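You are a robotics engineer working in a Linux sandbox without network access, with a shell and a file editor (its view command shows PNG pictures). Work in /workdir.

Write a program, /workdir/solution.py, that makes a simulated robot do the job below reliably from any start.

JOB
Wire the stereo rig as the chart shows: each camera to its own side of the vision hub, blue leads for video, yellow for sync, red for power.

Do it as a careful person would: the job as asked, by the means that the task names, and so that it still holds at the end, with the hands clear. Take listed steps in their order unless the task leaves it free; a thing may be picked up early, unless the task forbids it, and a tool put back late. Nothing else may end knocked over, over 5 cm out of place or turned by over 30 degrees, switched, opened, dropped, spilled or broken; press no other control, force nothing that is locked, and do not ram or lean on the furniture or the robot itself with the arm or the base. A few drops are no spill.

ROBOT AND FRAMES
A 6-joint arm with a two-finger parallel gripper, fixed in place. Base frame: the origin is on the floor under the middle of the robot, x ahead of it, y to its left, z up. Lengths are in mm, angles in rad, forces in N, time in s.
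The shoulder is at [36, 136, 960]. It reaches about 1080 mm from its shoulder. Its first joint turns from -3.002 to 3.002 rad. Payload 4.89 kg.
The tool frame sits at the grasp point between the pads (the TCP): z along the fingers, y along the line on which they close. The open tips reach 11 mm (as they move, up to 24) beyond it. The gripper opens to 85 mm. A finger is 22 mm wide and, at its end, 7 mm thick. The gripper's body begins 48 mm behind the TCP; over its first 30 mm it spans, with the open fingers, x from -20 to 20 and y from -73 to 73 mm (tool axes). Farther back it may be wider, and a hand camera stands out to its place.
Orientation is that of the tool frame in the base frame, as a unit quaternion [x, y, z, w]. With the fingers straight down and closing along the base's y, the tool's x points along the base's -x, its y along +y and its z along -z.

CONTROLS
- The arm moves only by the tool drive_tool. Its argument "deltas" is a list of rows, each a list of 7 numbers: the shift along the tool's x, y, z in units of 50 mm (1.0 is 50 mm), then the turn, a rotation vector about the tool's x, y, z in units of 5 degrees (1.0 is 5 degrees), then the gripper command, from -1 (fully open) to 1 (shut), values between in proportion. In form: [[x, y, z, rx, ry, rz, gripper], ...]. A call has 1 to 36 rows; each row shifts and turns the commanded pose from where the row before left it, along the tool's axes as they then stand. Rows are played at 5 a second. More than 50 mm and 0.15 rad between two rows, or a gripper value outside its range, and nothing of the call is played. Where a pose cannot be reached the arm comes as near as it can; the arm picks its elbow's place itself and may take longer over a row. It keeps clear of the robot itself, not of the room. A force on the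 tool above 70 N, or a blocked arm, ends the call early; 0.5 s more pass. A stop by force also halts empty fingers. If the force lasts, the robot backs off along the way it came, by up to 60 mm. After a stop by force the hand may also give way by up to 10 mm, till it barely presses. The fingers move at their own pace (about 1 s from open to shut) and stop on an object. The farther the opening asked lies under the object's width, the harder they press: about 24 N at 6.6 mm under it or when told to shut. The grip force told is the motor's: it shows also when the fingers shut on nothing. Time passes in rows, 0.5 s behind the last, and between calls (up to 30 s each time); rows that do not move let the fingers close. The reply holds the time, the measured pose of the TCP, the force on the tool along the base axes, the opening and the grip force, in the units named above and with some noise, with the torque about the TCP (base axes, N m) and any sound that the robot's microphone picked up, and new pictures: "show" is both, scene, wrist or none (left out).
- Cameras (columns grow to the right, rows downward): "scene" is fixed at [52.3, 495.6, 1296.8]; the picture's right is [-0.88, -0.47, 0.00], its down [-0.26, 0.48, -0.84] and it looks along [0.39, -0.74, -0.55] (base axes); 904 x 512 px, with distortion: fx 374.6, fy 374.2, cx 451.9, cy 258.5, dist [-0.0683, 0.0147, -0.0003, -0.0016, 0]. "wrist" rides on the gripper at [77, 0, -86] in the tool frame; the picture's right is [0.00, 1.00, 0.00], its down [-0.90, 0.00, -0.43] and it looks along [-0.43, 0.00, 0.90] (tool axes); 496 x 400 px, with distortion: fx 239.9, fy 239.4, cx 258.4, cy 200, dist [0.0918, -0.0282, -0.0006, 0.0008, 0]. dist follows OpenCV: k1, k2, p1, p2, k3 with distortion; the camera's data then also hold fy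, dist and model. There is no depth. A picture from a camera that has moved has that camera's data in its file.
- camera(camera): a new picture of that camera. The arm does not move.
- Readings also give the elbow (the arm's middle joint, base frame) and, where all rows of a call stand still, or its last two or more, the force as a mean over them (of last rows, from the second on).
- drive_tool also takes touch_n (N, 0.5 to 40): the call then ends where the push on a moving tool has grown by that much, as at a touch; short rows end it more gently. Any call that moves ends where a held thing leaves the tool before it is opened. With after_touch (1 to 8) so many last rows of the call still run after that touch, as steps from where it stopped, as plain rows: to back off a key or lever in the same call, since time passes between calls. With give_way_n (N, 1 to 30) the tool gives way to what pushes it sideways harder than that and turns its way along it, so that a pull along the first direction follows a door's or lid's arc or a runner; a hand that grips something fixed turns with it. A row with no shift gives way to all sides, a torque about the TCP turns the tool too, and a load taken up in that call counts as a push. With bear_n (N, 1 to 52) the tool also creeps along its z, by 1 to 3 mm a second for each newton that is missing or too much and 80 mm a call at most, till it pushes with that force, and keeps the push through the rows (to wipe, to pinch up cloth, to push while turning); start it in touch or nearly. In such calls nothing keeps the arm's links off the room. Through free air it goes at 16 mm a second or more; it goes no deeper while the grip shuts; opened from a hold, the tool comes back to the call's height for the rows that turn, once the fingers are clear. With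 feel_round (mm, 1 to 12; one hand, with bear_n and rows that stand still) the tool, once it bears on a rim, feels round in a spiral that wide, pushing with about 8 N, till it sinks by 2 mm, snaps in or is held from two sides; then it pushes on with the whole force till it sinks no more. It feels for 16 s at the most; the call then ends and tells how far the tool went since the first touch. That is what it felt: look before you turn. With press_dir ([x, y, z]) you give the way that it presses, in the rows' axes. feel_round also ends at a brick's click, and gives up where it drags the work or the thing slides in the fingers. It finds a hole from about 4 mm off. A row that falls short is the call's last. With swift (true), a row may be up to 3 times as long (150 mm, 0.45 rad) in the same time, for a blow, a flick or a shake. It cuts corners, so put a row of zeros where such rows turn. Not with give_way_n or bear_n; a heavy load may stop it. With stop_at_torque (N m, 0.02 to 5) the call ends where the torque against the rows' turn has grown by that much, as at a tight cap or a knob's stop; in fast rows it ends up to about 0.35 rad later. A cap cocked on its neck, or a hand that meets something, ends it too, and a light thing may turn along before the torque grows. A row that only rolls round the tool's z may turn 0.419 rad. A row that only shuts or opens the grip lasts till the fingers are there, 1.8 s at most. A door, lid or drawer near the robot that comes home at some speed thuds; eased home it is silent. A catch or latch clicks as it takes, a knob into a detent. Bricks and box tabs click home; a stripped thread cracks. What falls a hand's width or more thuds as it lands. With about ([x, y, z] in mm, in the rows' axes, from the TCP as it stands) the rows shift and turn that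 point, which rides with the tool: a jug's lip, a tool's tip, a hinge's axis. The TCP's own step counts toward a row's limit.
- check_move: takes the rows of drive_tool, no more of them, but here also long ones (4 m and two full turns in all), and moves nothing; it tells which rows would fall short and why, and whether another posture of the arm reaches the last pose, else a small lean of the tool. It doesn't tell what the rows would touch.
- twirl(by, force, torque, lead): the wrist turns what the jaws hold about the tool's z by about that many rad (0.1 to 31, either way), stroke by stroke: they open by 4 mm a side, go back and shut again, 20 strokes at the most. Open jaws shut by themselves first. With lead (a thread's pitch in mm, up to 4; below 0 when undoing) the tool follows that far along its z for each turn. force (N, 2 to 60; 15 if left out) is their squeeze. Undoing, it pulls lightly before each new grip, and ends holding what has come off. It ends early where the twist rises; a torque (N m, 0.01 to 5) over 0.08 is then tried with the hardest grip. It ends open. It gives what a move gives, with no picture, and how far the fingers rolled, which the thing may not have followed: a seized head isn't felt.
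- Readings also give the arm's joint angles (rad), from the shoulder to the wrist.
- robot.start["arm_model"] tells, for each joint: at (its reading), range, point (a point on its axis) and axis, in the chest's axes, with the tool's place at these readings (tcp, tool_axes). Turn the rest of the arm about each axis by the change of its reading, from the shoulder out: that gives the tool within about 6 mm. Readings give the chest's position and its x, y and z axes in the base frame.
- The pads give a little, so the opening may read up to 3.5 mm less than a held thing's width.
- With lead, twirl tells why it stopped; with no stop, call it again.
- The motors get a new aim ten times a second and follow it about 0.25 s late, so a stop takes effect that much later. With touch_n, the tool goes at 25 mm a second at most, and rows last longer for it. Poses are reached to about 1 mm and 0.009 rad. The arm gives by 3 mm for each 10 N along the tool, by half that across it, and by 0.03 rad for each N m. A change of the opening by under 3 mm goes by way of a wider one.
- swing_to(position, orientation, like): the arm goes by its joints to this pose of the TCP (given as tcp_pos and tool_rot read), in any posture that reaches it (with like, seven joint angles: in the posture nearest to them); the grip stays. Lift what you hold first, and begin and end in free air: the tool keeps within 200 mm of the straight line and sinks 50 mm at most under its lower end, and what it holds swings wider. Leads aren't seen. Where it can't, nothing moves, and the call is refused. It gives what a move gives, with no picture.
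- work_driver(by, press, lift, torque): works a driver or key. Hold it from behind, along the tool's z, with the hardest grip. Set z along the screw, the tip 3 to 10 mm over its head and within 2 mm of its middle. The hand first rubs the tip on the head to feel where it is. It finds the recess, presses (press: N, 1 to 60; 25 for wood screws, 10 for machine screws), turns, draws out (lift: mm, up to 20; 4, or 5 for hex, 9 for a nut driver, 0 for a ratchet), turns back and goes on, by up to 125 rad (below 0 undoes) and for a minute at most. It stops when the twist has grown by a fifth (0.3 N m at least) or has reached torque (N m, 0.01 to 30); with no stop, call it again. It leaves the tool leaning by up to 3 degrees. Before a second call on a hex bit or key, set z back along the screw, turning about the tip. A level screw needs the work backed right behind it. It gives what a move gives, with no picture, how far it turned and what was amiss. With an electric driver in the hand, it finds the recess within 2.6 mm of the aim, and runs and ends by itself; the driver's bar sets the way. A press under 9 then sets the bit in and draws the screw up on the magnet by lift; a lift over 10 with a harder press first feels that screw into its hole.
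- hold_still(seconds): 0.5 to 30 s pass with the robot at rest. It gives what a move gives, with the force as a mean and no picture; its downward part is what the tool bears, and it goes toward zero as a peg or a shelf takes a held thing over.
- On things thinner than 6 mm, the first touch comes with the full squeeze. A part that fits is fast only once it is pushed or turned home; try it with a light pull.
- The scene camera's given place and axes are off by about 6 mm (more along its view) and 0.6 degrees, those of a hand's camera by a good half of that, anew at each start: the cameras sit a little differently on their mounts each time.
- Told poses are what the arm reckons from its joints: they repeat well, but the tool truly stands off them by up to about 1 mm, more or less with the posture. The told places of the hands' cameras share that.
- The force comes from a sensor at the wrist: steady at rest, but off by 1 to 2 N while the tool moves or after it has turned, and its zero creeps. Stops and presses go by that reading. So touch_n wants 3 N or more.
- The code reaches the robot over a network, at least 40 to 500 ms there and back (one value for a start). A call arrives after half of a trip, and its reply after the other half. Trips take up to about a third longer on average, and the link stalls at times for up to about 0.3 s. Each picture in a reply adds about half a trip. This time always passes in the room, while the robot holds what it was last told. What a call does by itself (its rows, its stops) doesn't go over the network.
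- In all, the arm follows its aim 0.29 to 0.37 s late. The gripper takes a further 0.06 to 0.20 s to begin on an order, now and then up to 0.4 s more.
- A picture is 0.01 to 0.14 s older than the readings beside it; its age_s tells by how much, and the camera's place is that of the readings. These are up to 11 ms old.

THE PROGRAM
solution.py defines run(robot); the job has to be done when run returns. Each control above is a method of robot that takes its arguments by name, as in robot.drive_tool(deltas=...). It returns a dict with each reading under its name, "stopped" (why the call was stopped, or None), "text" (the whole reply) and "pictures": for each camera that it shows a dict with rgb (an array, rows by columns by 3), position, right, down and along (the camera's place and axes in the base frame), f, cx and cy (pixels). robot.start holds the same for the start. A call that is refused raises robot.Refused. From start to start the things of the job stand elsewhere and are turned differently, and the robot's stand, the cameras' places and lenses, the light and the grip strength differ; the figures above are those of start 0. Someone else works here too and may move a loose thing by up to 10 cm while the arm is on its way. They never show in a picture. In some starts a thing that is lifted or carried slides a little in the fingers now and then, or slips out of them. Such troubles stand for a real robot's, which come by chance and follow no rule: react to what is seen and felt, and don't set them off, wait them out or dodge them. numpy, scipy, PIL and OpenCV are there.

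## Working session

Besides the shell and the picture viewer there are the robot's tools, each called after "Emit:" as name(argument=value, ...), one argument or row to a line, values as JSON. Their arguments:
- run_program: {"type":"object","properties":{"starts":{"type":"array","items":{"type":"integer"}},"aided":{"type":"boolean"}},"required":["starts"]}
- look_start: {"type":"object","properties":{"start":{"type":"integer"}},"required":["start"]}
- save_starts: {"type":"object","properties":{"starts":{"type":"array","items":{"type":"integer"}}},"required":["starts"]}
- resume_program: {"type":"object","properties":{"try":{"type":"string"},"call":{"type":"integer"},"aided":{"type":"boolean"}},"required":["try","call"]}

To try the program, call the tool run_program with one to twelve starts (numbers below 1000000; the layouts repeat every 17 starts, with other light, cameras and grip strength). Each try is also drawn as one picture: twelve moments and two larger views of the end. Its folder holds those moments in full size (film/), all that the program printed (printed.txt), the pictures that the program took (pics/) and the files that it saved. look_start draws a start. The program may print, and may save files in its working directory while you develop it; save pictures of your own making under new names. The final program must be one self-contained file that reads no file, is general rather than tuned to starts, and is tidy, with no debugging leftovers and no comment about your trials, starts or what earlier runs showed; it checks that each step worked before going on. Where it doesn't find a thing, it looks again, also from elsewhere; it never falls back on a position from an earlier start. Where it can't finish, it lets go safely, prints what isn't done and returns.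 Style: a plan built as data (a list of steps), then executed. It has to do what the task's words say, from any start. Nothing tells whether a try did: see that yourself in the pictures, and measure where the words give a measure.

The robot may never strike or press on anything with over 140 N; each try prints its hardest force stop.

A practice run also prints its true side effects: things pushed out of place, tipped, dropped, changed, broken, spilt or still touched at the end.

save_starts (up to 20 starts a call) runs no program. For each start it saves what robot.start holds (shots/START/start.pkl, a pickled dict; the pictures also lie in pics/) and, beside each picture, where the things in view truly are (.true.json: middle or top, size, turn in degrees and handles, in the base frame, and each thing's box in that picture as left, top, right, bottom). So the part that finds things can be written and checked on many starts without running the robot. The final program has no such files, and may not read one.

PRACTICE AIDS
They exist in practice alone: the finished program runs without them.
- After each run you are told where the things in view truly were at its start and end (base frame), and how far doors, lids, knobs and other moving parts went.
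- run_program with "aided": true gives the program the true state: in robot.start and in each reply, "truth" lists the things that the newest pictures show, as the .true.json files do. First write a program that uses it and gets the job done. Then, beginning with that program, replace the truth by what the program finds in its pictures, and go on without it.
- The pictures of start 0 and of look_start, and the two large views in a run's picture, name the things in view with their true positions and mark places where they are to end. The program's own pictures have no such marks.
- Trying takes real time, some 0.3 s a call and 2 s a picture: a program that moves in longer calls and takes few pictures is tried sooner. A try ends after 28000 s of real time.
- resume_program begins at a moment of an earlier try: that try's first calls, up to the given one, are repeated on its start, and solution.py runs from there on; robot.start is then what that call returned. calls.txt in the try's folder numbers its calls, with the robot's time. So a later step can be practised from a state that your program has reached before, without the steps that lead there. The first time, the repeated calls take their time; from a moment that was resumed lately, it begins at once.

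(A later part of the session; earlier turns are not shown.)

View /workdir/runs/023_start204/film.png

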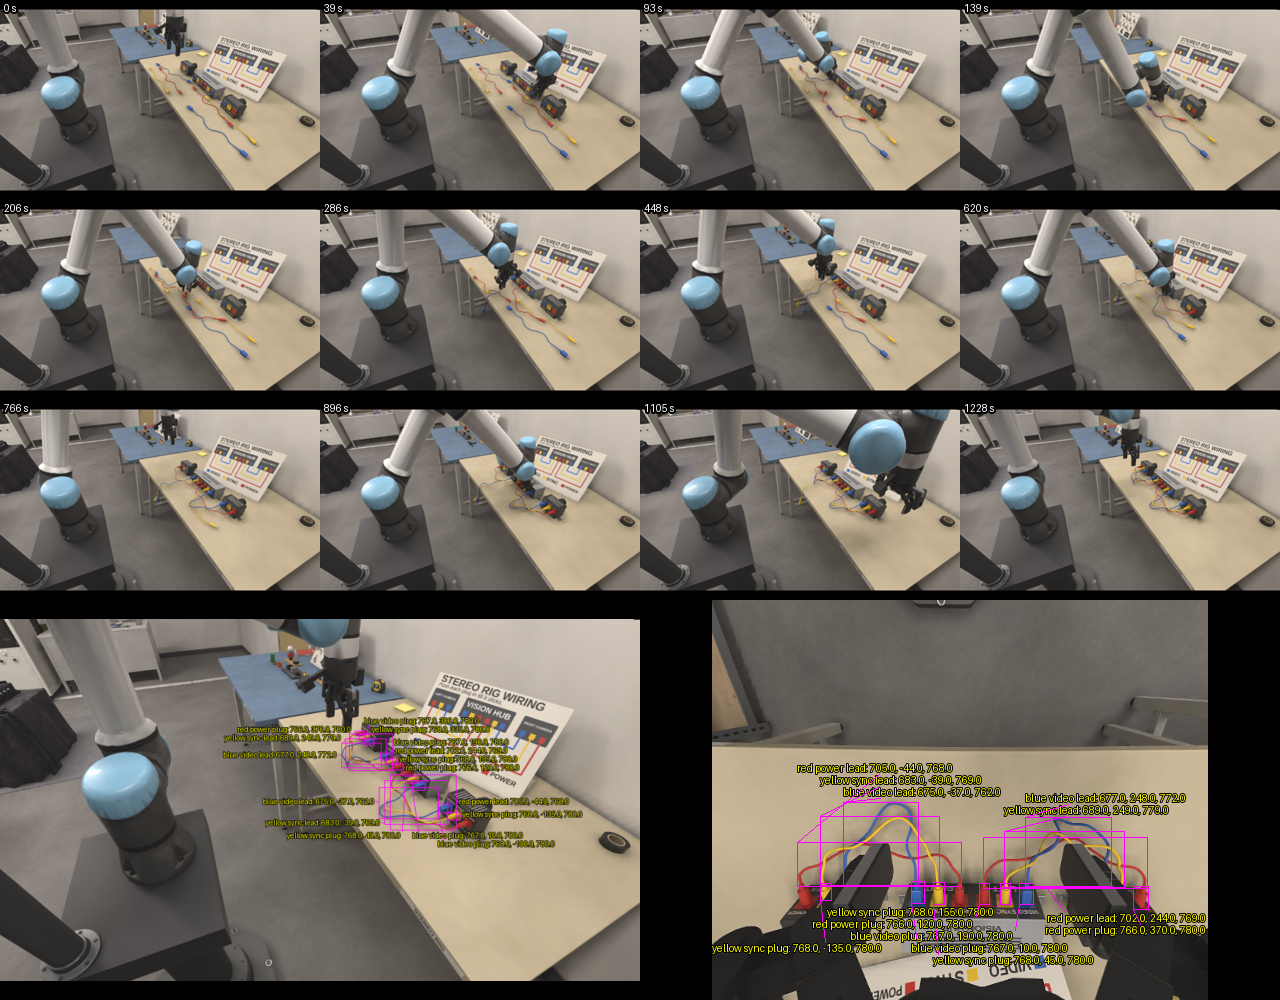

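```bash
cd /workdir && sed -n 1180,1686p solution.py
```

```text
            leash = arc_lengths(course)[-1]
            if plug.socket:
                span, spans = length(spot - plug.tail), length(spot + shifts - plug.tail)
                allowed &= spans < max(0.85 * leash, span)
                slack += np.maximum(0, min(span, 0.8 * leash) - spans)
                effort += max(0.0, 135 - leash) / 12            # near a socket the cable is off the bench
                continue
            middles, yaws = poses[plug] = trailing(course, plug, shifts)
            if leash < 110 and plug in self.survey.plugs:       # so short a cable pushes the plug along
                allowed &= self.margin(plug.middle + shifts) > min(self.margin(plug.middle), 20) - 1
            slack += np.maximum(0, length(spot - plug.middle) - length(spot + shifts - middles))
            unseen = 0 if plug in self.survey.plugs else np.maximum(0, 60 - length(middles - plug.middle))
            cramp[plug] = (np.maximum(0, 12 + 0.05 * leash - self.roominess(lead, middles, yaws)) + unseen) / 10
        outlook = np.min([sum(self.aftermath(lead, plug, *poses[mate]) for mate in poses if mate is not plug)
                          + cramp[plug] for plug in poses], axis=0)
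        effort += 0.025 * slack + self.overlaid(lead, spot) * (0.3 + length(shifts) / 90)
        return np.where(allowed, SHIFT_COST + self.awkwardness(lead, fingers) + effort + outlook, np.inf)

    def shifting(self, lead, earlier):
        """The pinch and shift, unlike the earlier ones, that should best leave a plug in the clear; or None."""
        shifts = np.array([distance * heading(self.rig.hub.yaw + angle) for angle in np.radians(np.arange(0, 360, 22.5))
                           for distance in (30, 45, 65, 90, 120, 155, 200, 250)])
        arcs = arc_lengths(lead.course)
        first, last = (90 if plug.socket else 22 for plug in lead.ends)
        holds = [(index, plug.behind(grip), plug, grip) for index, plug in zip((0, len(arcs) - 1), lead.ends)
                 for grip in (NECK, NOSE) if plug in self.survey.plugs and (grip == NECK or lead.colour != "blue")]
        holds += [(index, lead.course[index], None, None)
                  for index in np.searchsorted(arcs, np.arange(first, arcs[-1] - last, 14))]
        moves = []
        for index, spot, held, grip in holds:
            grasp = self.pinch(lead.colour, spot, held, grip) if self.rig.local(spot)[0] > self.edge + 12 else None
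            if grasp:
                repeats = sum(length(shifts - move.shift) < 30 for move in earlier if length(spot - move.spot) < 50)
                costs = self.shift_costs(lead, index, spot, shifts) + grasp.crowding
                costs += 0.5 * (len(earlier) + repeats ** 2)
                moves += [Move(cost, lead, spot, grasp, held, grip=grip, shift=shift)
                          for cost, shift in zip(costs, shifts) if cost < np.inf]
        moves.sort(key=lambda move: move.cost)
        return next((move for move in moves[:200] if self.usable(move.grasp, move.shift)), None)

    def best_move(self, lead, earlier_shifts):
        """The move that brings this lead on best, with a cost that compares with other leads', or None."""
        moves = [move for move in (self.plugging(lead, plug) for plug in lead.loose) if move]
        best = min(moves, key=lambda move: move.cost + self.drawbacks(move), default=None)
        if best is None or best.cost > SHIFT_COST:
            options = filter(None, (best, self.shifting(lead, earlier_shifts)))
            best = min(options, key=lambda move: move.cost, default=None)
        if best:
            best.cost += self.drawbacks(best)
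        return best

    def resting_places(self, lead, plug):
        """Clear poses on the bench to put a held plug down at, within reach of its cable, best first."""
        mate = lead.mate(plug)
        middles = self.rig.place([(x, y, RADIUS) for x in range(-220, -70, 10) for y in range(-460, 461, 10)])
        lines = middles - mate.behind(150 if mate.socket else BODY)
        yaws = np.arctan2(lines[:, 1], lines[:, 0])
        spans = length(middles - mate.tail) / CABLE
        merit = self.roominess(lead, middles, yaws) - 0.06 * length(middles - plug.middle)
        merit -= 300 * np.maximum(0, spans - 0.88) + 60 * np.maximum(0, 0.7 - spans) + 4 * np.abs(wrap(yaws - plug.yaw))
        return [Plug(plug.colour, middles[index] + heading(yaws[index]) * BODY / 2, frame(yaws[index]))
                for index in np.argsort(-merit)[:40]]

    def rolling(self, lead, plug, sense):
        """A pinch of the boot, the poses that lay the plug on its next face, and the sense in which they do so."""
        lift = 50 if self.overlaid(lead, plug.middle) else 90
        for lean in (sense * LEAN, -sense * LEAN):
            grasp = next(filter(self.usable, self.end_grasps(plug, NECK, [lean], [0.0])), None)
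            for place in self.resting_places(lead, plug) if grasp else ():
                held = plug.seen_from(grasp.position, grasp.axes)
                poses = [placing(held, place.moved([0, 0, height, -rolled * lean, 0, 0])) for rolled, height in
                         ((1, lift), (3.1, 0.7 * lift), (2.8, 10), (2.8, 4), (2.2, 3), (1.6, 2), (1, 1.5))]
                if self.fits(grasp.gap, *poses):
                    return grasp, poses, np.sign(lean)
        raise Trouble("the plug lies on its side, with no room to roll it over")


# ---------------------------------------------------------------- the work

CARRYING = 150.0                # mm a second, with a plug in the fingers


class Wirer:
    """The steps of the job. Each checks its own result and raises Trouble if that is wrong."""
    # (box, yaw, tilt, angle below the picture's middle, distance): varied, so the camera's mounting shows too
    SOCKET_LOOKS = ((1, 0, 15, 22, 175), (1, -40, 25, 8, 220), (0, -40, 15, 15, 230), (0, 0, 0, 24, 190),
                    (0, 0, 55, 0, 175), (0, 40, 15, 15, 230), (2, 40, 25, 8, 220), (2, 0, 15, 22, 175))
    # the camera's place in the rig's frame, and the tool's tilt
    STATIONS = (((-225, 225, 340), 7), ((-225, -225, 340), 7))
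    MORE_STATIONS = (((-235, 400, 330), 12), ((-235, 0, 280), 10), ((-235, -400, 330), 12))

    def __init__(self, robot):
        self.robot = robot
        self.arm = Arm(robot)
        self.rig = None
        self.edge = None                    # the bench's near edge, in the rig's frame
        self.views = []                     # of the bench since anything on it was last moved
        self.planner = None
        self.moves = {}                     # the best move for each link that is still open
        self.achieved = set()               # the steps that are done, apart from the links
        self.shunned = defaultdict(list)    # for each colour, the spots where taking hold went wrong
        self.shifts = defaultdict(list)     # for each link, the moves that drew its lead aside
        self.rolls = defaultdict(list)      # for each socket, the senses in which its video plug was rolled
        self.narrow = set()                 # sockets whose video plug felt as if it lay on its side
        self.offsets = [0.0]                # how far to the left of the measured sockets the plugs went home

    @property
    def safe_height(self):
        return (self.rig.level if self.rig else BENCH_HEIGHT) + 122

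    def look_from(self, pose, **options):
        return self.arm.look(*self.arm.route(*pose, self.safe_height), **options)

    # ---- finding things

    def find_rig(self):
        height = BENCH_HEIGHT + SOCKET_HEIGHT
        guess, score = match_hub(View(self.robot.start["pictures"]["scene"]), height)
        ahead = bearing(self.arm.pose[0])
        guesses = [guess] * (score > 0.4) + [Box("hub", 800 * heading(ahead + angle) + height * UP, ahead + angle)
                                             for angle in (0.0, -0.6, -1.2, 0.6, 1.2)]
        for _ in range(12):
            if not guesses:
                break
            guess = guesses.pop(0)
            pose = self.arm.aimed_at(guess.origin, tool_axes(guess.yaw, np.radians(30)), 330)
            view = self.look_from(pose, rest=2)
            hub, score = match_hub(view, height)
            if score < 0.55:
                continue
            cameras = [match_box(view, name, height, hub.at(offset), 100,
                                 lambda _: hub.yaw + np.radians(np.arange(-30, 31, 2)))
                       for name, offset in CAMERA_OFFSET.items()]
            if all(score > 0.6 for _, score in cameras):
                self.rig, self.views = Rig([hub] + [box for box, _ in cameras]), [view]
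                return
            guesses.insert(0, Box("hub", hub.origin - 25 * heading(hub.yaw), hub.yaw))
        raise Trouble("the hub and the two cameras were not found")

    def measure_sockets(self):
        arm, rig, sightings = self.arm, self.rig, []

        def take_in(view):
            seen = [(socket, square_pixel(view, socket)) for socket in rig.sockets]
            seen = [entry for entry in seen if entry[1] is not None]
            if seen:
                sightings.append((view, [socket for socket, _ in seen], np.array([pixel for _, pixel in seen])))
            if not sightings:
                return np.inf
            arm.mount, misfit = adjust_rig(rig.boxes, sightings)
            return misfit

        error = take_in(self.views.pop()) if self.views else np.inf
        for farther in (0, 30):
            for index, yaw, tilt, below, distance in self.SOCKET_LOOKS[::-1 if farther else 1]:
                box = rig.boxes[index]
                axes = tool_axes(box.yaw + np.radians(yaw), np.radians(tilt))
                pose = arm.aimed_at(box.origin, axes, distance + farther, np.radians(below))
                if arm.reaches(*pose):
                    error = take_in(arm.look(pose, rest=2))
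            looks = [sum(any(socket.box is box for socket in seen) for _, seen, _ in sightings) for box in rig.boxes]
            if error < 0.4 and min(looks) >= 2 and len(sightings) >= 7:
                return
        self.achieved.discard("find_rig")
        raise Trouble("the sockets could not be measured")

    def photograph(self, stations):
        """Add pictures of the bench, beginning with the nearer end."""
        self.arm.gap = self.arm.OPEN
        on_left = self.rig.local(self.arm.aim[0])[1] > 0
        for place, tilt in stations[::1 if on_left else -1]:
            for nearer in range(0, 200, 20):
                axes = tool_axes(self.rig.hub.yaw, np.radians(tilt + nearer / 10))
                position = self.rig.place(np.array(place) - [nearer, 0, 0]) - axes @ self.arm.eye[0]
                if self.arm.reaches(position, axes):
                    self.views.append(self.rig.mask(self.look_from((position, axes))))
                    break
        self.take_stock()

    def take_stock(self):
        """Work out from the pictures so far what lies where, and which lead serves which side."""
        if self.edge is None:
            self.edge = bench_edge(self.rig, self.views)
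        survey = Survey(self.rig, self.views)
        for lead in survey.leads:
            lead.side = next((plug.socket.side for plug in lead.ends if plug.socket), None)
        claims = [(sign * self.rig.local(lead.course)[:, 1].mean(), lead, side)
                  for lead in survey.leads for sign, side in zip((1, -1), SIDES)]
        free = [link for link in LINKS if not any(socket.filled for socket in self.rig.pair(link))]
        for _, lead, side in sorted(claims, key=lambda claim: -claim[0]):
            if lead.side is None and (side, lead.colour) in free:
                lead.side = side
                free.remove(lead.link)
        self.planner = Planner(self.arm, survey, self.edge, self.shunned)

    def next_link(self, links):
        """Which of these (side, colour) links to work on now. Looks from more places if a plug is missing."""
        def all_found():
            survey = self.planner.survey
            return set(links) <= {lead.link for lead in survey.leads if set(lead.loose) <= set(survey.plugs)}

        if "pop" in self.arm.heard:
            self.check_sockets()
        if not self.views:
            self.photograph(self.STATIONS)
        if not all_found() and len(self.views) < 5:
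            self.photograph(self.MORE_STATIONS)
        moves = [self.planner.best_move(lead, self.shifts[lead.link])
                 for lead in self.planner.survey.leads if lead.link in links]
        self.moves = {move.lead.link: move for move in moves if move}
        if not self.moves:
            self.check_sockets()
            raise Trouble("no lead was found that could be taken hold of")
        return min(self.moves, key=lambda link: self.moves[link].cost)

    def close_look(self, grasp):
        """A picture along the way the fingers will go, which is added to the survey."""
        position, axes = grasp.backed_off(95)
        spots = [position - ahead * axes[:, 0] for ahead in (77, 55, 30, 0)]
        position = next((spot for spot in spots if self.arm.reaches(spot, axes, 4.0)), spots[-1])
        self.arm.gap = grasp.gap
        view = self.rig.mask(self.look_from((position, axes), rest=2))
        self.views.append(view)
        self.take_stock()
        return view

    def find_again(self, plug, view):
        """The plug as this newest picture shows it."""
        found = min((other for other in self.planner.survey.plugs if other.colour == plug.colour),
                    key=lambda other: length(other.middle - plug.middle), default=plug)
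        fitted, off = fit_plug(found, [view], [3, 3, 0, 0, 0, 0.1])
        if off > 0.2 or length(fitted.middle - plug.middle) > 20:
            self.views = []
            raise Trouble("the plug is no longer where it was seen")
        found.front, found.axes = fitted.front, fitted.axes
        return found

    # ---- handling

    def take(self, grasp, narrowest, widest, leeway=0.0):
        """Come down to the grasp, or within the leeway, and shut the fingers to between these openings."""
        self.views = []
        self.arm.move(grasp.backed_off(0), speed=18.0, touch_n=5.0)
        short = (grasp.position - self.arm.pose[0]) @ grasp.axes[:, 2]
        if short > 2.2 + leeway:
            raise Trouble("a finger came down on something")
        if short > 2.2:
            self.arm.move(grasp.backed_off(short + 1.0))
        if not narrowest < self.arm.grip(0.0) < widest:
            raise Trouble("the fingers did not close on the right thing")

    def let_go(self):
        """Open a little and draw the fingers out, up to a safe height."""
        arm = self.arm
        if arm.gap < 17.0:
            arm.grip(max(arm.reading["finger_gap"] + 7.5, 17.0))
        position, axes = arm.aim = arm.pose
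        if position[2] > self.safe_height - 2:
            return
        out = position - 25 * axes[:, 2]
        for limit in (9.0, 9.0, 12.0, 15.0, 18.0):
            if not arm.move((out, axes), (np.r_[out[:2], max(out[2], self.safe_height)], axes), touch_n=limit):
                return
            # give way to the cable that holds the fingers, or else towards the robot
            slack = 15 * heading(bearing(arm.force + 2 * heading(bearing(arm.pivot - position))))
            if self.rig.clearance(arm.pose[0] + slack + hand_points(arm.gap) @ axes.T).min() < 2:
                slack = self.rig.hub.axes @ [-6, 14 * np.sign(slack @ self.rig.hub.axes[:, 1]), 0]
            out = arm.pose[0] + slack
        arm.wary = True
        raise Trouble("the hand is caught in a lead")

    def put_down(self, held, lead, plug):
        """Lay what the fingers still hold on a clear spot, or where the cable ends the way there."""
        arm = self.arm
        if arm.reading["finger_gap"] < 2.0:
            return
        poses = [placing(held, place) for place in self.planner.resting_places(lead, plug)]
        position, axes = next((pose for pose in poses if self.planner.fits(24.0, pose)), placing(held, plug))
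        arm.move(*arm.route(position + 16 * UP, axes, position[2] + 60), speed=100.0, touch_n=15.0)
        arm.shift((position[2] - arm.aim[0][2]) * UP, speed=15.0, touch_n=4.0)

    def pick(self, plug, socket, above):
        """Grip the plug by its body. Gives its pose in the tool frame."""
        arm = self.arm
        grasp = self.planner.plug_grasp(plug, socket)
        if grasp is None:
            raise Trouble("seen from close by, the plug is not clear")
        held = plug.seen_from(grasp.position, grasp.axes)
        self.views, arm.gap = [], grasp.gap
        views = [above, self.rig.mask(arm.look(grasp.backed_off(95), grasp.backed_off(22), rest=2))]
        fitted, off = fit_plug(plug, views, [3, 3, 3, 0, 0.1, 0.1])
        if fitted.middle[2] < plug.middle[2] + 2.5 and abs(fitted.pitch + 0.02) < 0.08:     # it lies on the bench alone
            fitted, off = fit_plug(plug, views, [3, 3, 0, 0, 0, 0.1])
        if off > 0.15 or length((fitted.middle - plug.middle)[:2]) > 6:
            raise Trouble("the plug is no longer where it was seen")
        self.take(Grasp(*placing(held, Plug(plug.colour, fitted.front, frame(fitted.yaw, fitted.pitch))), grasp.gap),
                  2 * RADIUS - 1.5, WIDTH[plug.colour] + 1.6)
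        held.front = fitted.seen_from(*arm.pose).front * [1, 0, 1]
        return held

    def offering(self, held, socket, distance):
        """The tool's pose that has the held plug in line with the socket, its front so far from the panel."""
        return placing(held, socket.seated_plug().moved([-distance, np.median(self.offsets[-5:]), 0, 0, 0, 0]))

    def standoff(self, held, socket):
        """How far the held plug's front is from the panel."""
        return (socket.mouth - held.carried_by(*self.arm.pose).front) @ socket.box.axes[:, 0]

    def enter(self, held, socket):
        """Bring the pin into the socket, feeling round for the hole if it lands on the rim."""
        arm, pin = self.arm, PIN[held.colour]
        arm.travel(self.offering(held, socket, pin + 4.0), touch_n=20.0)
        arm.move(self.offering(held, socket, pin - 6.0), speed=9.0, touch_n=6.0)
        if self.standoff(held, socket) > pin - 3.2:
            arm.drive([np.zeros(6)] * 3, bear_n=12.0, feel_round=4.0, about=held.front.tolist(),
                      press_dir=held.axes[:, 0].tolist())
        if self.standoff(held, socket) > pin - 3.2:
            raise Trouble(f"the pin did not enter {socket}")

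    def push_home(self, held, socket):
        """Push the plug in as far as it goes. Tells whether it has clicked."""
        arm, inward = self.arm, socket.box.axes[:, 0]
        unloaded = arm.force @ inward
        for beyond in (2.5, 4.0, 5.5, 7.0, 9.0, 11.0):
            lag = (arm.aim[0] - arm.pose[0]) @ inward
            arm.shift(inward * max(self.standoff(held, socket) + beyond - lag, 1.0), speed=12.0, touch_n=22.0)
            if unloaded - arm.force @ inward > (12.0 if arm.heard & CLICKS else 22.0):
                break
        arm.shift(0.6 * (arm.pose[0] - arm.aim[0]))         # eased off, so the hand doesn't spring on when it opens
        return bool(arm.heard & CLICKS)

    def plug_in(self, move):
        arm, lead, socket = self.arm, move.lead, move.socket
        above = self.close_look(move.grasp)
        plug = self.find_again(move.plug, above)
        in_doubt = len(self.rolls[socket]) % 5 == 4     # then it is tried as it lies, in case the look deceives
        if socket in self.narrow or (plug.colour == "blue" and lies_on_side(plug, above) and not in_doubt):
            self.roll_over(lead, plug, socket)
            return
        held = self.pick(plug, socket, above)
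        width = arm.reading["finger_gap"]
        position, axes = self.offering(held, socket, 36.0)
        try:
            arm.travel(*arm.route(position, axes, position[2] + 26), speed=CARRYING)
            if arm.reading["finger_gap"] < width - 1.5:
                raise Trouble("the plug slipped out of the fingers")
            arm.heard -= CLICKS
            self.enter(held, socket)
            if not self.push_home(held, socket):
                raise Trouble(f"the plug did not click into {socket}")
        except Trouble:
            if self.standoff(held, socket) < 30:
                if plug.colour == "blue" and width < WIDTH["blue"] - 0.45:
                    self.narrow.add(socket)
                arm.shift(-40 * socket.box.axes[:, 0], touch_n=30.0)
            self.put_down(held, lead, plug)
            raise
        socket.filled = True
        self.offsets.append((held.carried_by(*arm.pose).front - socket.mouth) @ socket.box.axes[:, 1])

    def roll_over(self, lead, plug, socket):
        """Lay a video plug on its next face. The cable is lifted, so that it doesn't twist the plug back."""
        arm, senses = self.arm, self.rolls[socket]
        grasp, poses, sense = self.planner.rolling(lead, plug, -senses[-1] if senses else 1)
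        arm.gap = grasp.gap
        arm.travel(grasp.backed_off(95), grasp.backed_off(20))
        self.take(grasp, 6.0, 10.0)
        arm.travel(*arm.route(*poses[0], poses[0][0][2]), *poses[1:3], speed=100.0)
        arm.move(poses[3], speed=15.0, touch_n=4.0)
        arm.grip(11.0)
        arm.travel(*poses[4:], speed=30.0)
        senses.append(sense)
        self.narrow.discard(socket)

    def draw_aside(self, move):
        """Pinch the lead by one end of a plug or by its cable and shift it, so that a plug comes clear."""
        arm, on_top = self.arm, self.planner.surmounted(move.lead)
        view = self.close_look(move.grasp)
        plug = move.plug and self.find_again(move.plug, view)
        cable = self.planner.survey.clutter(move.spot, 26)[move.lead.colour]
        spot = min(cable, key=lambda point: length(point - move.spot), default=move.spot)
        grasp = self.planner.pinch(move.lead.colour, spot, plug, move.grip, move.shift)
        if grasp is None:
            self.views = []
            raise Trouble("seen from close by, the lead cannot be pinched there")
        self.shifts[move.lead.link].append(move)
        arm.gap = grasp.gap
        arm.travel(*arm.route(*grasp.backed_off(85), 0.0), grasp.backed_off(20))
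        self.take(grasp, 1.0, grasp.gap - 2.0 if move.plug else 6.5 if grasp.crowding < 2 else 11.0, leeway=7.0)
        position, axes = arm.aim
        hanging = self.rig.local(move.lead.course)[:, 0].min() < self.edge
        raised = position + (60 if hanging or on_top else 20) * UP
        arm.travel((raised, axes), (raised + move.shift, axes), speed=0.5 * CARRYING)
        arm.move((position + move.shift + (1 if move.plug else 4) * UP, axes), touch_n=4.0)

    def connect(self, side, colour):
        """Make the next move towards having this lead in the hub and in its camera."""
        move = self.moves[side, colour]
        self.achieved -= {"inspect", "stand_clear"}
        try:
            (self.plug_in if move.socket else self.draw_aside)(move)
        except Trouble:
            self.shunned[colour].append(move.spot)
            raise
        finally:
            self.let_go()

    # ---- checking

    def plugs_in(self, box):
        """For each socket of the box, the plug that is seen in it; those without one are looked at again."""
        sockets, found = [socket for socket in self.rig.sockets if socket.box is box], {}
        self.arm.gap = self.arm.OPEN
        for aside in (0, 45, -45):
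            poses = [self.arm.aimed_at(box.at(aside), tool_axes(box.yaw, tilt), 195, 0.2) for tilt in (0.0, 0.15, 0.3)]
            view = self.look_from(next((pose for pose in poses if self.arm.reaches(*pose)), poses[-1]), rest=2)
            found.update((socket, plug_in_socket(view, socket)) for socket in sockets if not found.get(socket))
            if all(found[socket] or not socket.filled for socket in sockets):
                break
        return found

    def check_sockets(self):
        """See which sockets hold a plug, and push home any that stands out."""
        arm, self.views = self.arm, []
        arm.heard.clear()
        for box in sorted(self.rig.boxes, key=lambda box: length(box.origin - arm.aim[0])):
            for socket, plug in self.plugs_in(box).items():
                socket.filled &= plug is not None and length(plug.front - socket.mouth) < 3.0
                if plug and not socket.filled:
                    self.press_in(plug, socket)

    def press_in(self, plug, socket):
        arm, grasp = self.arm, holding(plug, TILTS[0], 17, WIDTH[plug.colour] + 8)
        arm.gap = grasp.gap
        try:
            arm.travel(*arm.route(*grasp.backed_off(60), self.safe_height), grasp.backed_off(22))
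            self.take(grasp, 2 * RADIUS - 1.5, WIDTH[plug.colour] + 1.6)
            self.push_home(plug.seen_from(*arm.pose), socket)
            socket.filled = True
        finally:
            self.let_go()

    def inspect(self):
        self.check_sockets()
        empty = [str(socket) for socket in self.rig.sockets if not socket.filled]
        if empty:
            raise Trouble("no plug is seen in " + " or ".join(empty))

    def stand_clear(self):
        self.let_go()
        if self.rig:
            self.arm.travel(*self.arm.route(self.rig.place([-250, 0, 250]), tool_axes(self.rig.hub.yaw),
                                            self.safe_height))

    def has_done(self, step):
        if step.link:
            return self.rig is not None and self.rig.linked(step.link)
        return step.action in self.achieved


# ---------------------------------------------------------------- the plan

MOST_TURNS, MOST_SETBACKS_IN_A_ROW = 70, 9


@dataclass(frozen=True)
class Step:
    name: str
    action: str                     # a method of Wirer
    link: tuple = ()                # (side, colour), for the steps that connect a lead


def build_plan():
    return [Step("find the rig", "find_rig"),
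            Step("measure the sockets", "measure_sockets"),
            *(Step(f"connect the {side} camera's {colour} lead", "connect", (side, colour)) for side, colour in LINKS),
            Step("check the plugs", "inspect"),
            Step("stand clear", "stand_clear")]


def execute(plan, wirer):
    """Work on the first step that isn't done till none is left. The leads' steps take turns, move by move."""
    setbacks = 0
    for _ in range(MOST_TURNS):
        waiting = [step for step in plan if not wirer.has_done(step)]
        if not waiting or setbacks >= MOST_SETBACKS_IN_A_ROW:
            return
        step = waiting[0]
        try:
            if step.link:
                choice = {other.link: other for other in waiting if other.link}
                step = choice[wirer.next_link(list(choice))]
            getattr(wirer, step.action)(*step.link)
            wirer.achieved.add(step.action)
            setbacks = 0
        except Trouble as trouble:
            print(f"Setback ({step.name}): {trouble}.")
            setbacks += 1


def run(robot):
    plan, wirer = build_plan(), Wirer(robot)
    execute(plan, wirer)
    if not wirer.has_done(plan[-1]):
        execute(plan[-1:], wirer)
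    undone = [step.name for step in plan if not wirer.has_done(step)]
    print("Not done: " + "; ".join(undone) + "." if undone else "All six leads are plugged in.")
```

```bash
cd /workdir && ls runs/023_start204/pics | grep png | tr '\n' ' '; echo; cat > dev/ends.py <<'E'
import sys, glob, cv2, numpy as np
out=sys.argv[1]; rows=[]
for r in sys.argv[2:]:
    p=sorted(glob.glob(r+'/pics/*_wrist.png'))[-3:]
    ims=[cv2.imread(x)[60:330] for x in p]
    row=np.hstack(ims); cv2.putText(row,r[-3:],(5,25),0,0.8,(0,255,0),2); rows.append(row)
cv2.imwrite(out,np.vstack(rows))
E
python dev/ends.py /tmp/e1.png runs/023_start20{0,1,2,3}; python dev/ends.py /tmp/e2.png runs/023_start20{4,5,6,7}; python dev/ends.py /tmp/e3.png runs/023_start20{8,9} runs/023_start21{0,1}
```

```text
000_scene.png 000_wrist.png 001_wrist.png 002_wrist.png 004_wrist.png 005_wrist.png 007_wrist.png 008_wrist.png 010_wrist.png 011_wrist.png 013_wrist.png 014_wrist.png 016_wrist.png 017_wrist.png 028_wrist.png 030_wrist.png 031_wrist.png 033_wrist.png 034_wrist.png 036_wrist.png 038_wrist.png 054_wrist.png 055_wrist.png 057_wrist.png 058_wrist.png 059_wrist.png 061_wrist.png 072_wrist.png 073_wrist.png 074_wrist.png 076_wrist.png 077_wrist.png 078_wrist.png 088_wrist.png 090_wrist.png 091_wrist.png 092_wrist.png 106_wrist.png 108_wrist.png 109_wrist.png 119_wrist.png 120_wrist.png 121_wrist.png 131_wrist.png 132_wrist.png 133_wrist.png 134_wrist.png 135_wrist.png 137_wrist.png 138_wrist.png 151_wrist.png 152_wrist.png 154_wrist.png 155_wrist.png 156_wrist.png 157_wrist.png 158_wrist.png 171_wrist.png 172_wrist.png 173_wrist.png 174_wrist.png 175_wrist.png 176_wrist.png 178_wrist.png 192_wrist.png 193_wrist.png 194_wrist.png 195_wrist.png 196_wrist.png 197_wrist.png 206_wrist.png 207_wrist.png 209_wrist.png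 210_wrist.png 211_wrist.png 212_wrist.png 221_wrist.png 222_wrist.png 223_wrist.png 224_wrist.png 225_wrist.png 226_wrist.png 235_wrist.png 236_wrist.png 237_wrist.png 238_wrist.png 240_wrist.png 241_wrist.png 242_wrist.png 255_wrist.png 256_wrist.png 257_wrist.png 258_wrist.png 259_wrist.png 260_wrist.png 261_wrist.png 275_wrist.png 276_wrist.png 277_wrist.png 278_wrist.png 279_wrist.png 280_wrist.png 282_wrist.png 294_wrist.png 295_wrist.png 296_wrist.png 297_wrist.png 299_wrist.png 300_wrist.png 301_wrist.png 314_wrist.png 316_wrist.png 317_wrist.png 318_wrist.png 319_wrist.png 320_wrist.png 328_wrist.png 329_wrist.png 331_wrist.png 332_wrist.png 333_wrist.png 334_wrist.png 342_wrist.png 343_wrist.png 344_wrist.png 345_wrist.png 347_wrist.png 348_wrist.png 349_wrist.png 350_wrist.png 351_wrist.png 352_wrist.png 353_wrist.png 354_wrist.png 367_wrist.png 368_wrist.png 369_wrist.png 370_wrist.png 371_wrist.png 372_wrist.png 373_wrist.png 387_wrist.png 388_wrist.png 389_wrist.png 390_wrist.png 391_wrist.png 392_wrist.png 401_wrist.png 402_wrist.png 403_wrist.png 404_wrist.png 405_wrist.png 406_wrist.png 415_wrist.png 416_wrist.png 417_wrist.png 418_wrist.png 420_wrist.png 421_wrist.png 429_wrist.png 430_wrist.png 431_wrist.png 432_wrist.png 433_wrist.png 434_wrist.png 435_wrist.png 447_wrist.png 448_wrist.png 449_wrist.png 450_wrist.png 451_wrist.png 452_wrist.png 453_wrist.png 454_wrist.png 455_wrist.png 456_wrist.png 457_wrist.png 458_wrist.png 459_wrist.png 461_wrist.png 462_wrist.png 463_wrist.png 464_wrist.png 465_wrist.png 466_wrist.png 467_wrist.png 468_wrist.png 469_wrist.png 470_wrist.png 471_wrist.png 472_wrist.png 473_wrist.png 474_wrist.png 475_wrist.png 476_wrist.png 477_wrist.png 486_wrist.png 487_wrist.png 488_wrist.png 489_wrist.png 501_wrist.png 502_wrist.png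 503_wrist.png 
```

View /tmp/e1.png

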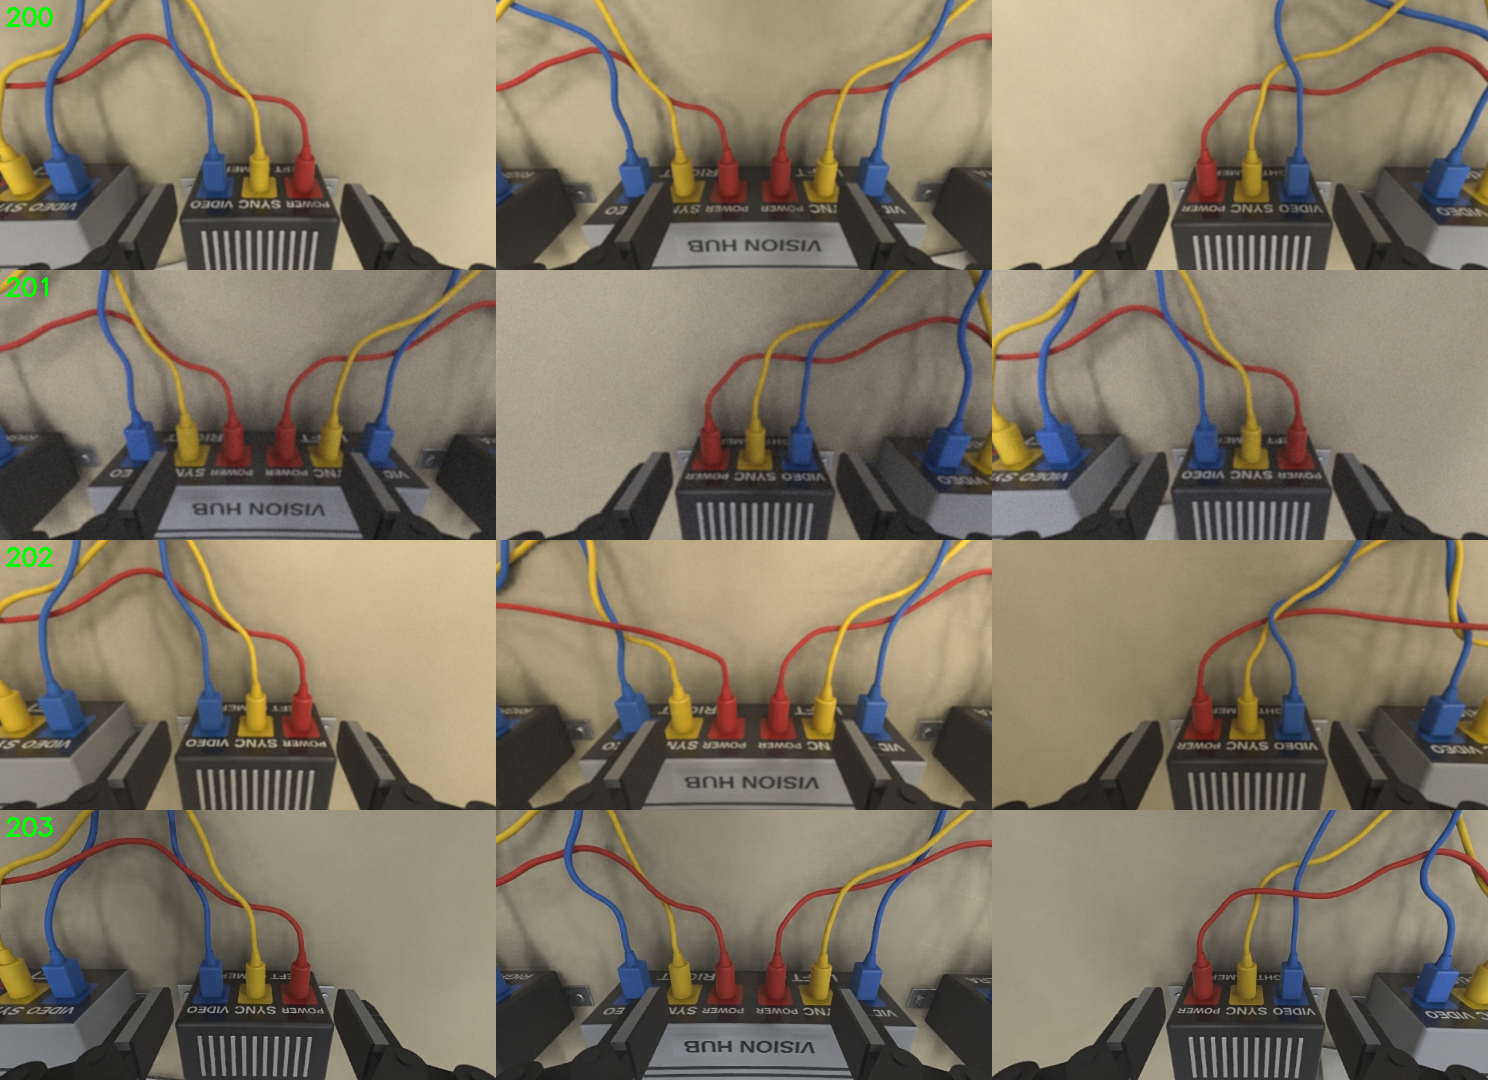

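View /tmp/e2.png

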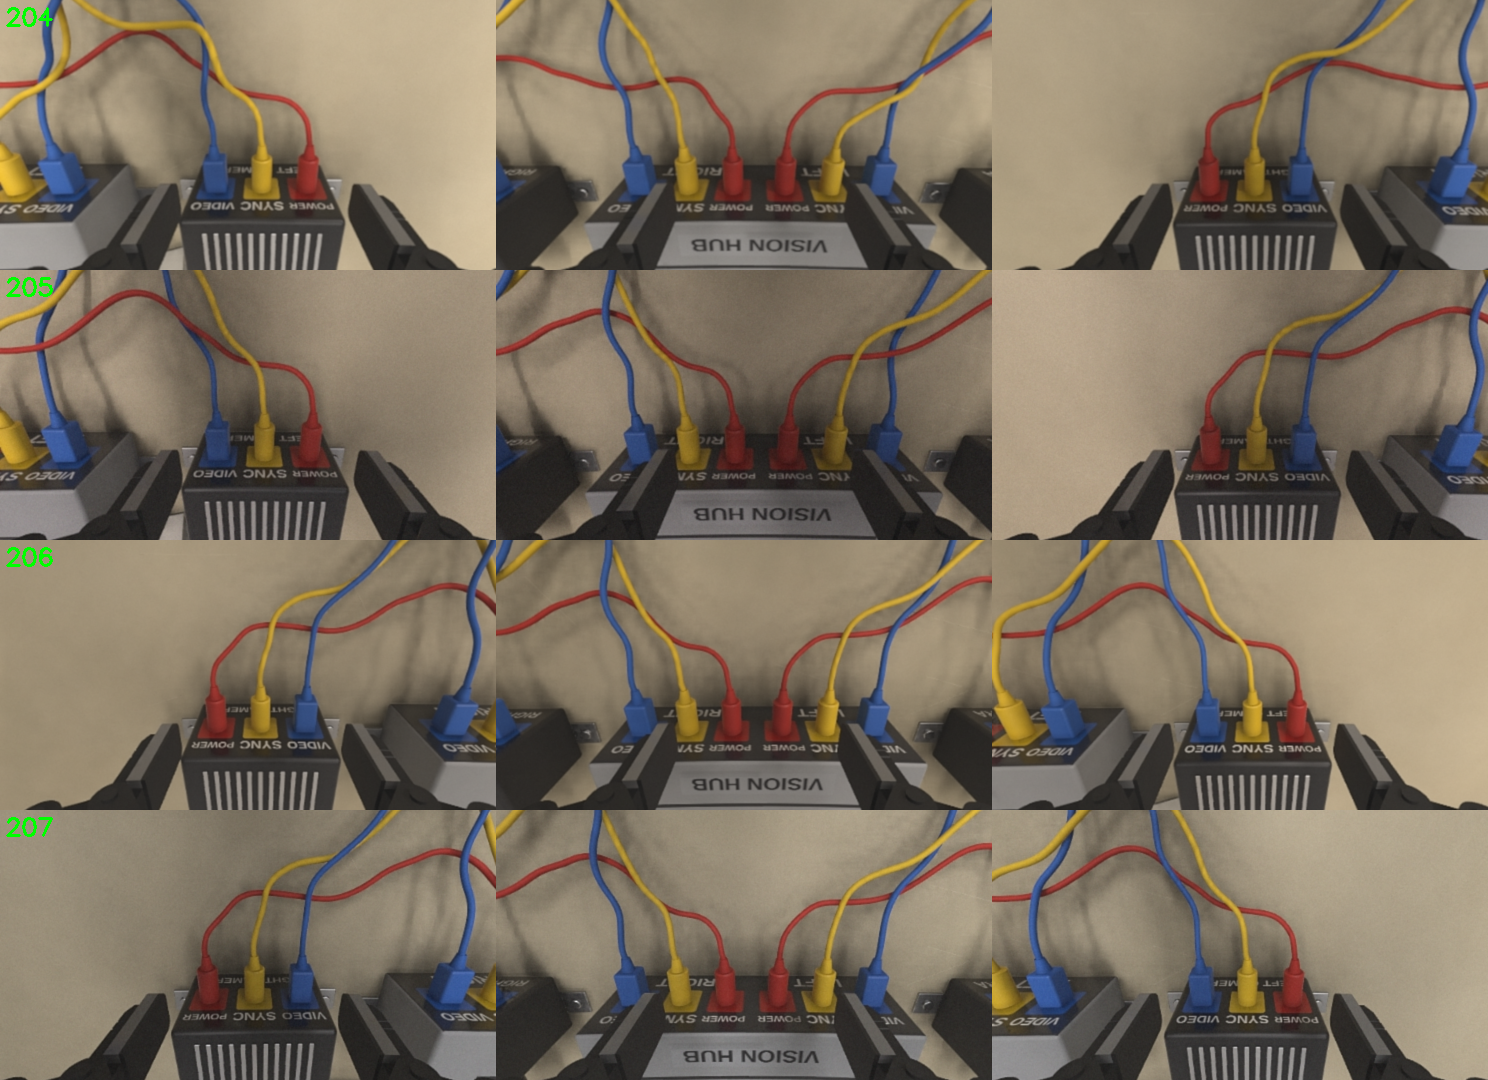

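View /tmp/e3.png

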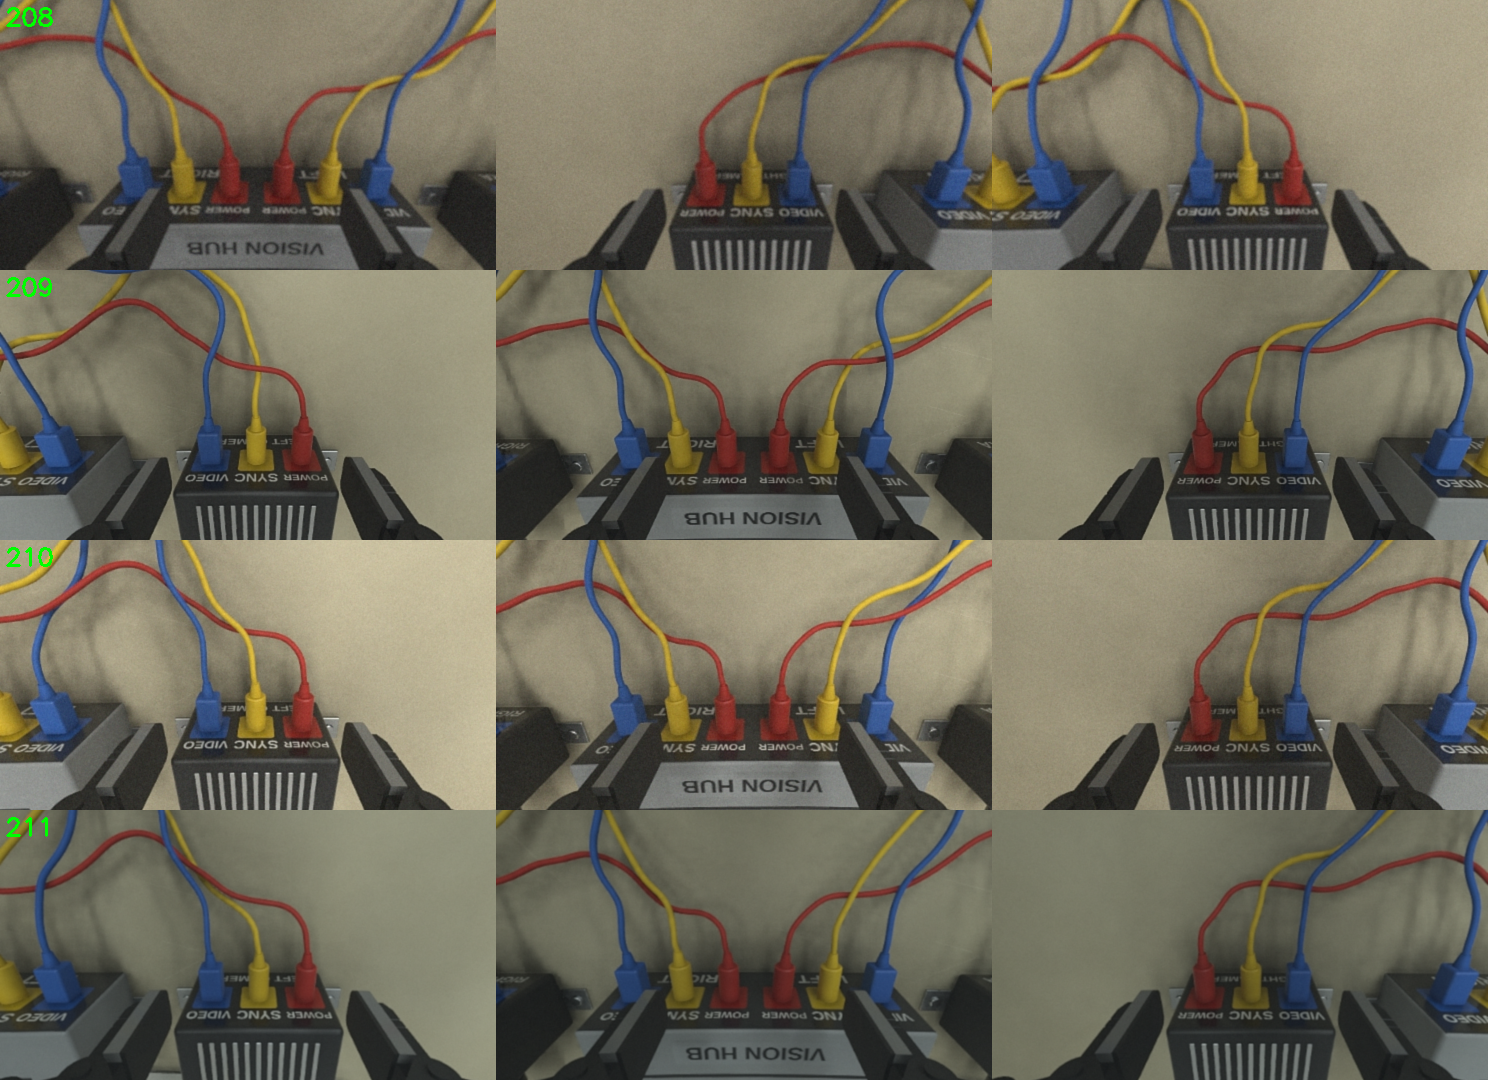

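```bash
cd /workdir && cat > /tmp/m.py <<'E'
import sys, cv2, numpy as np
r=sys.argv[2]; ids=sys.argv[3:]
ims=[]
for i in ids:
    im=cv2.imread(f'{r}/pics/{int(i):03d}_wrist.png'); cv2.putText(im,i,(5,25),0,0.8,(0,255,0),2); ims.append(im)
while len(ims)%4: ims.append(np.zeros_like(ims[0]))
cv2.imwrite(sys.argv[1],np.vstack([np.hstack(ims[k:k+4]) for k in range(0,len(ims),4)]))
E
python /tmp/m.py /tmp/m1.png runs/023_start204 392 406 421 435 447 448 449 450 451 476 477 487; python /tmp/m.py /tmp/m2.png runs/023_start204 30 54 72 88 106 119 131 151 171 192 206 221 235 255 275 294
```

```text
(no output)
```

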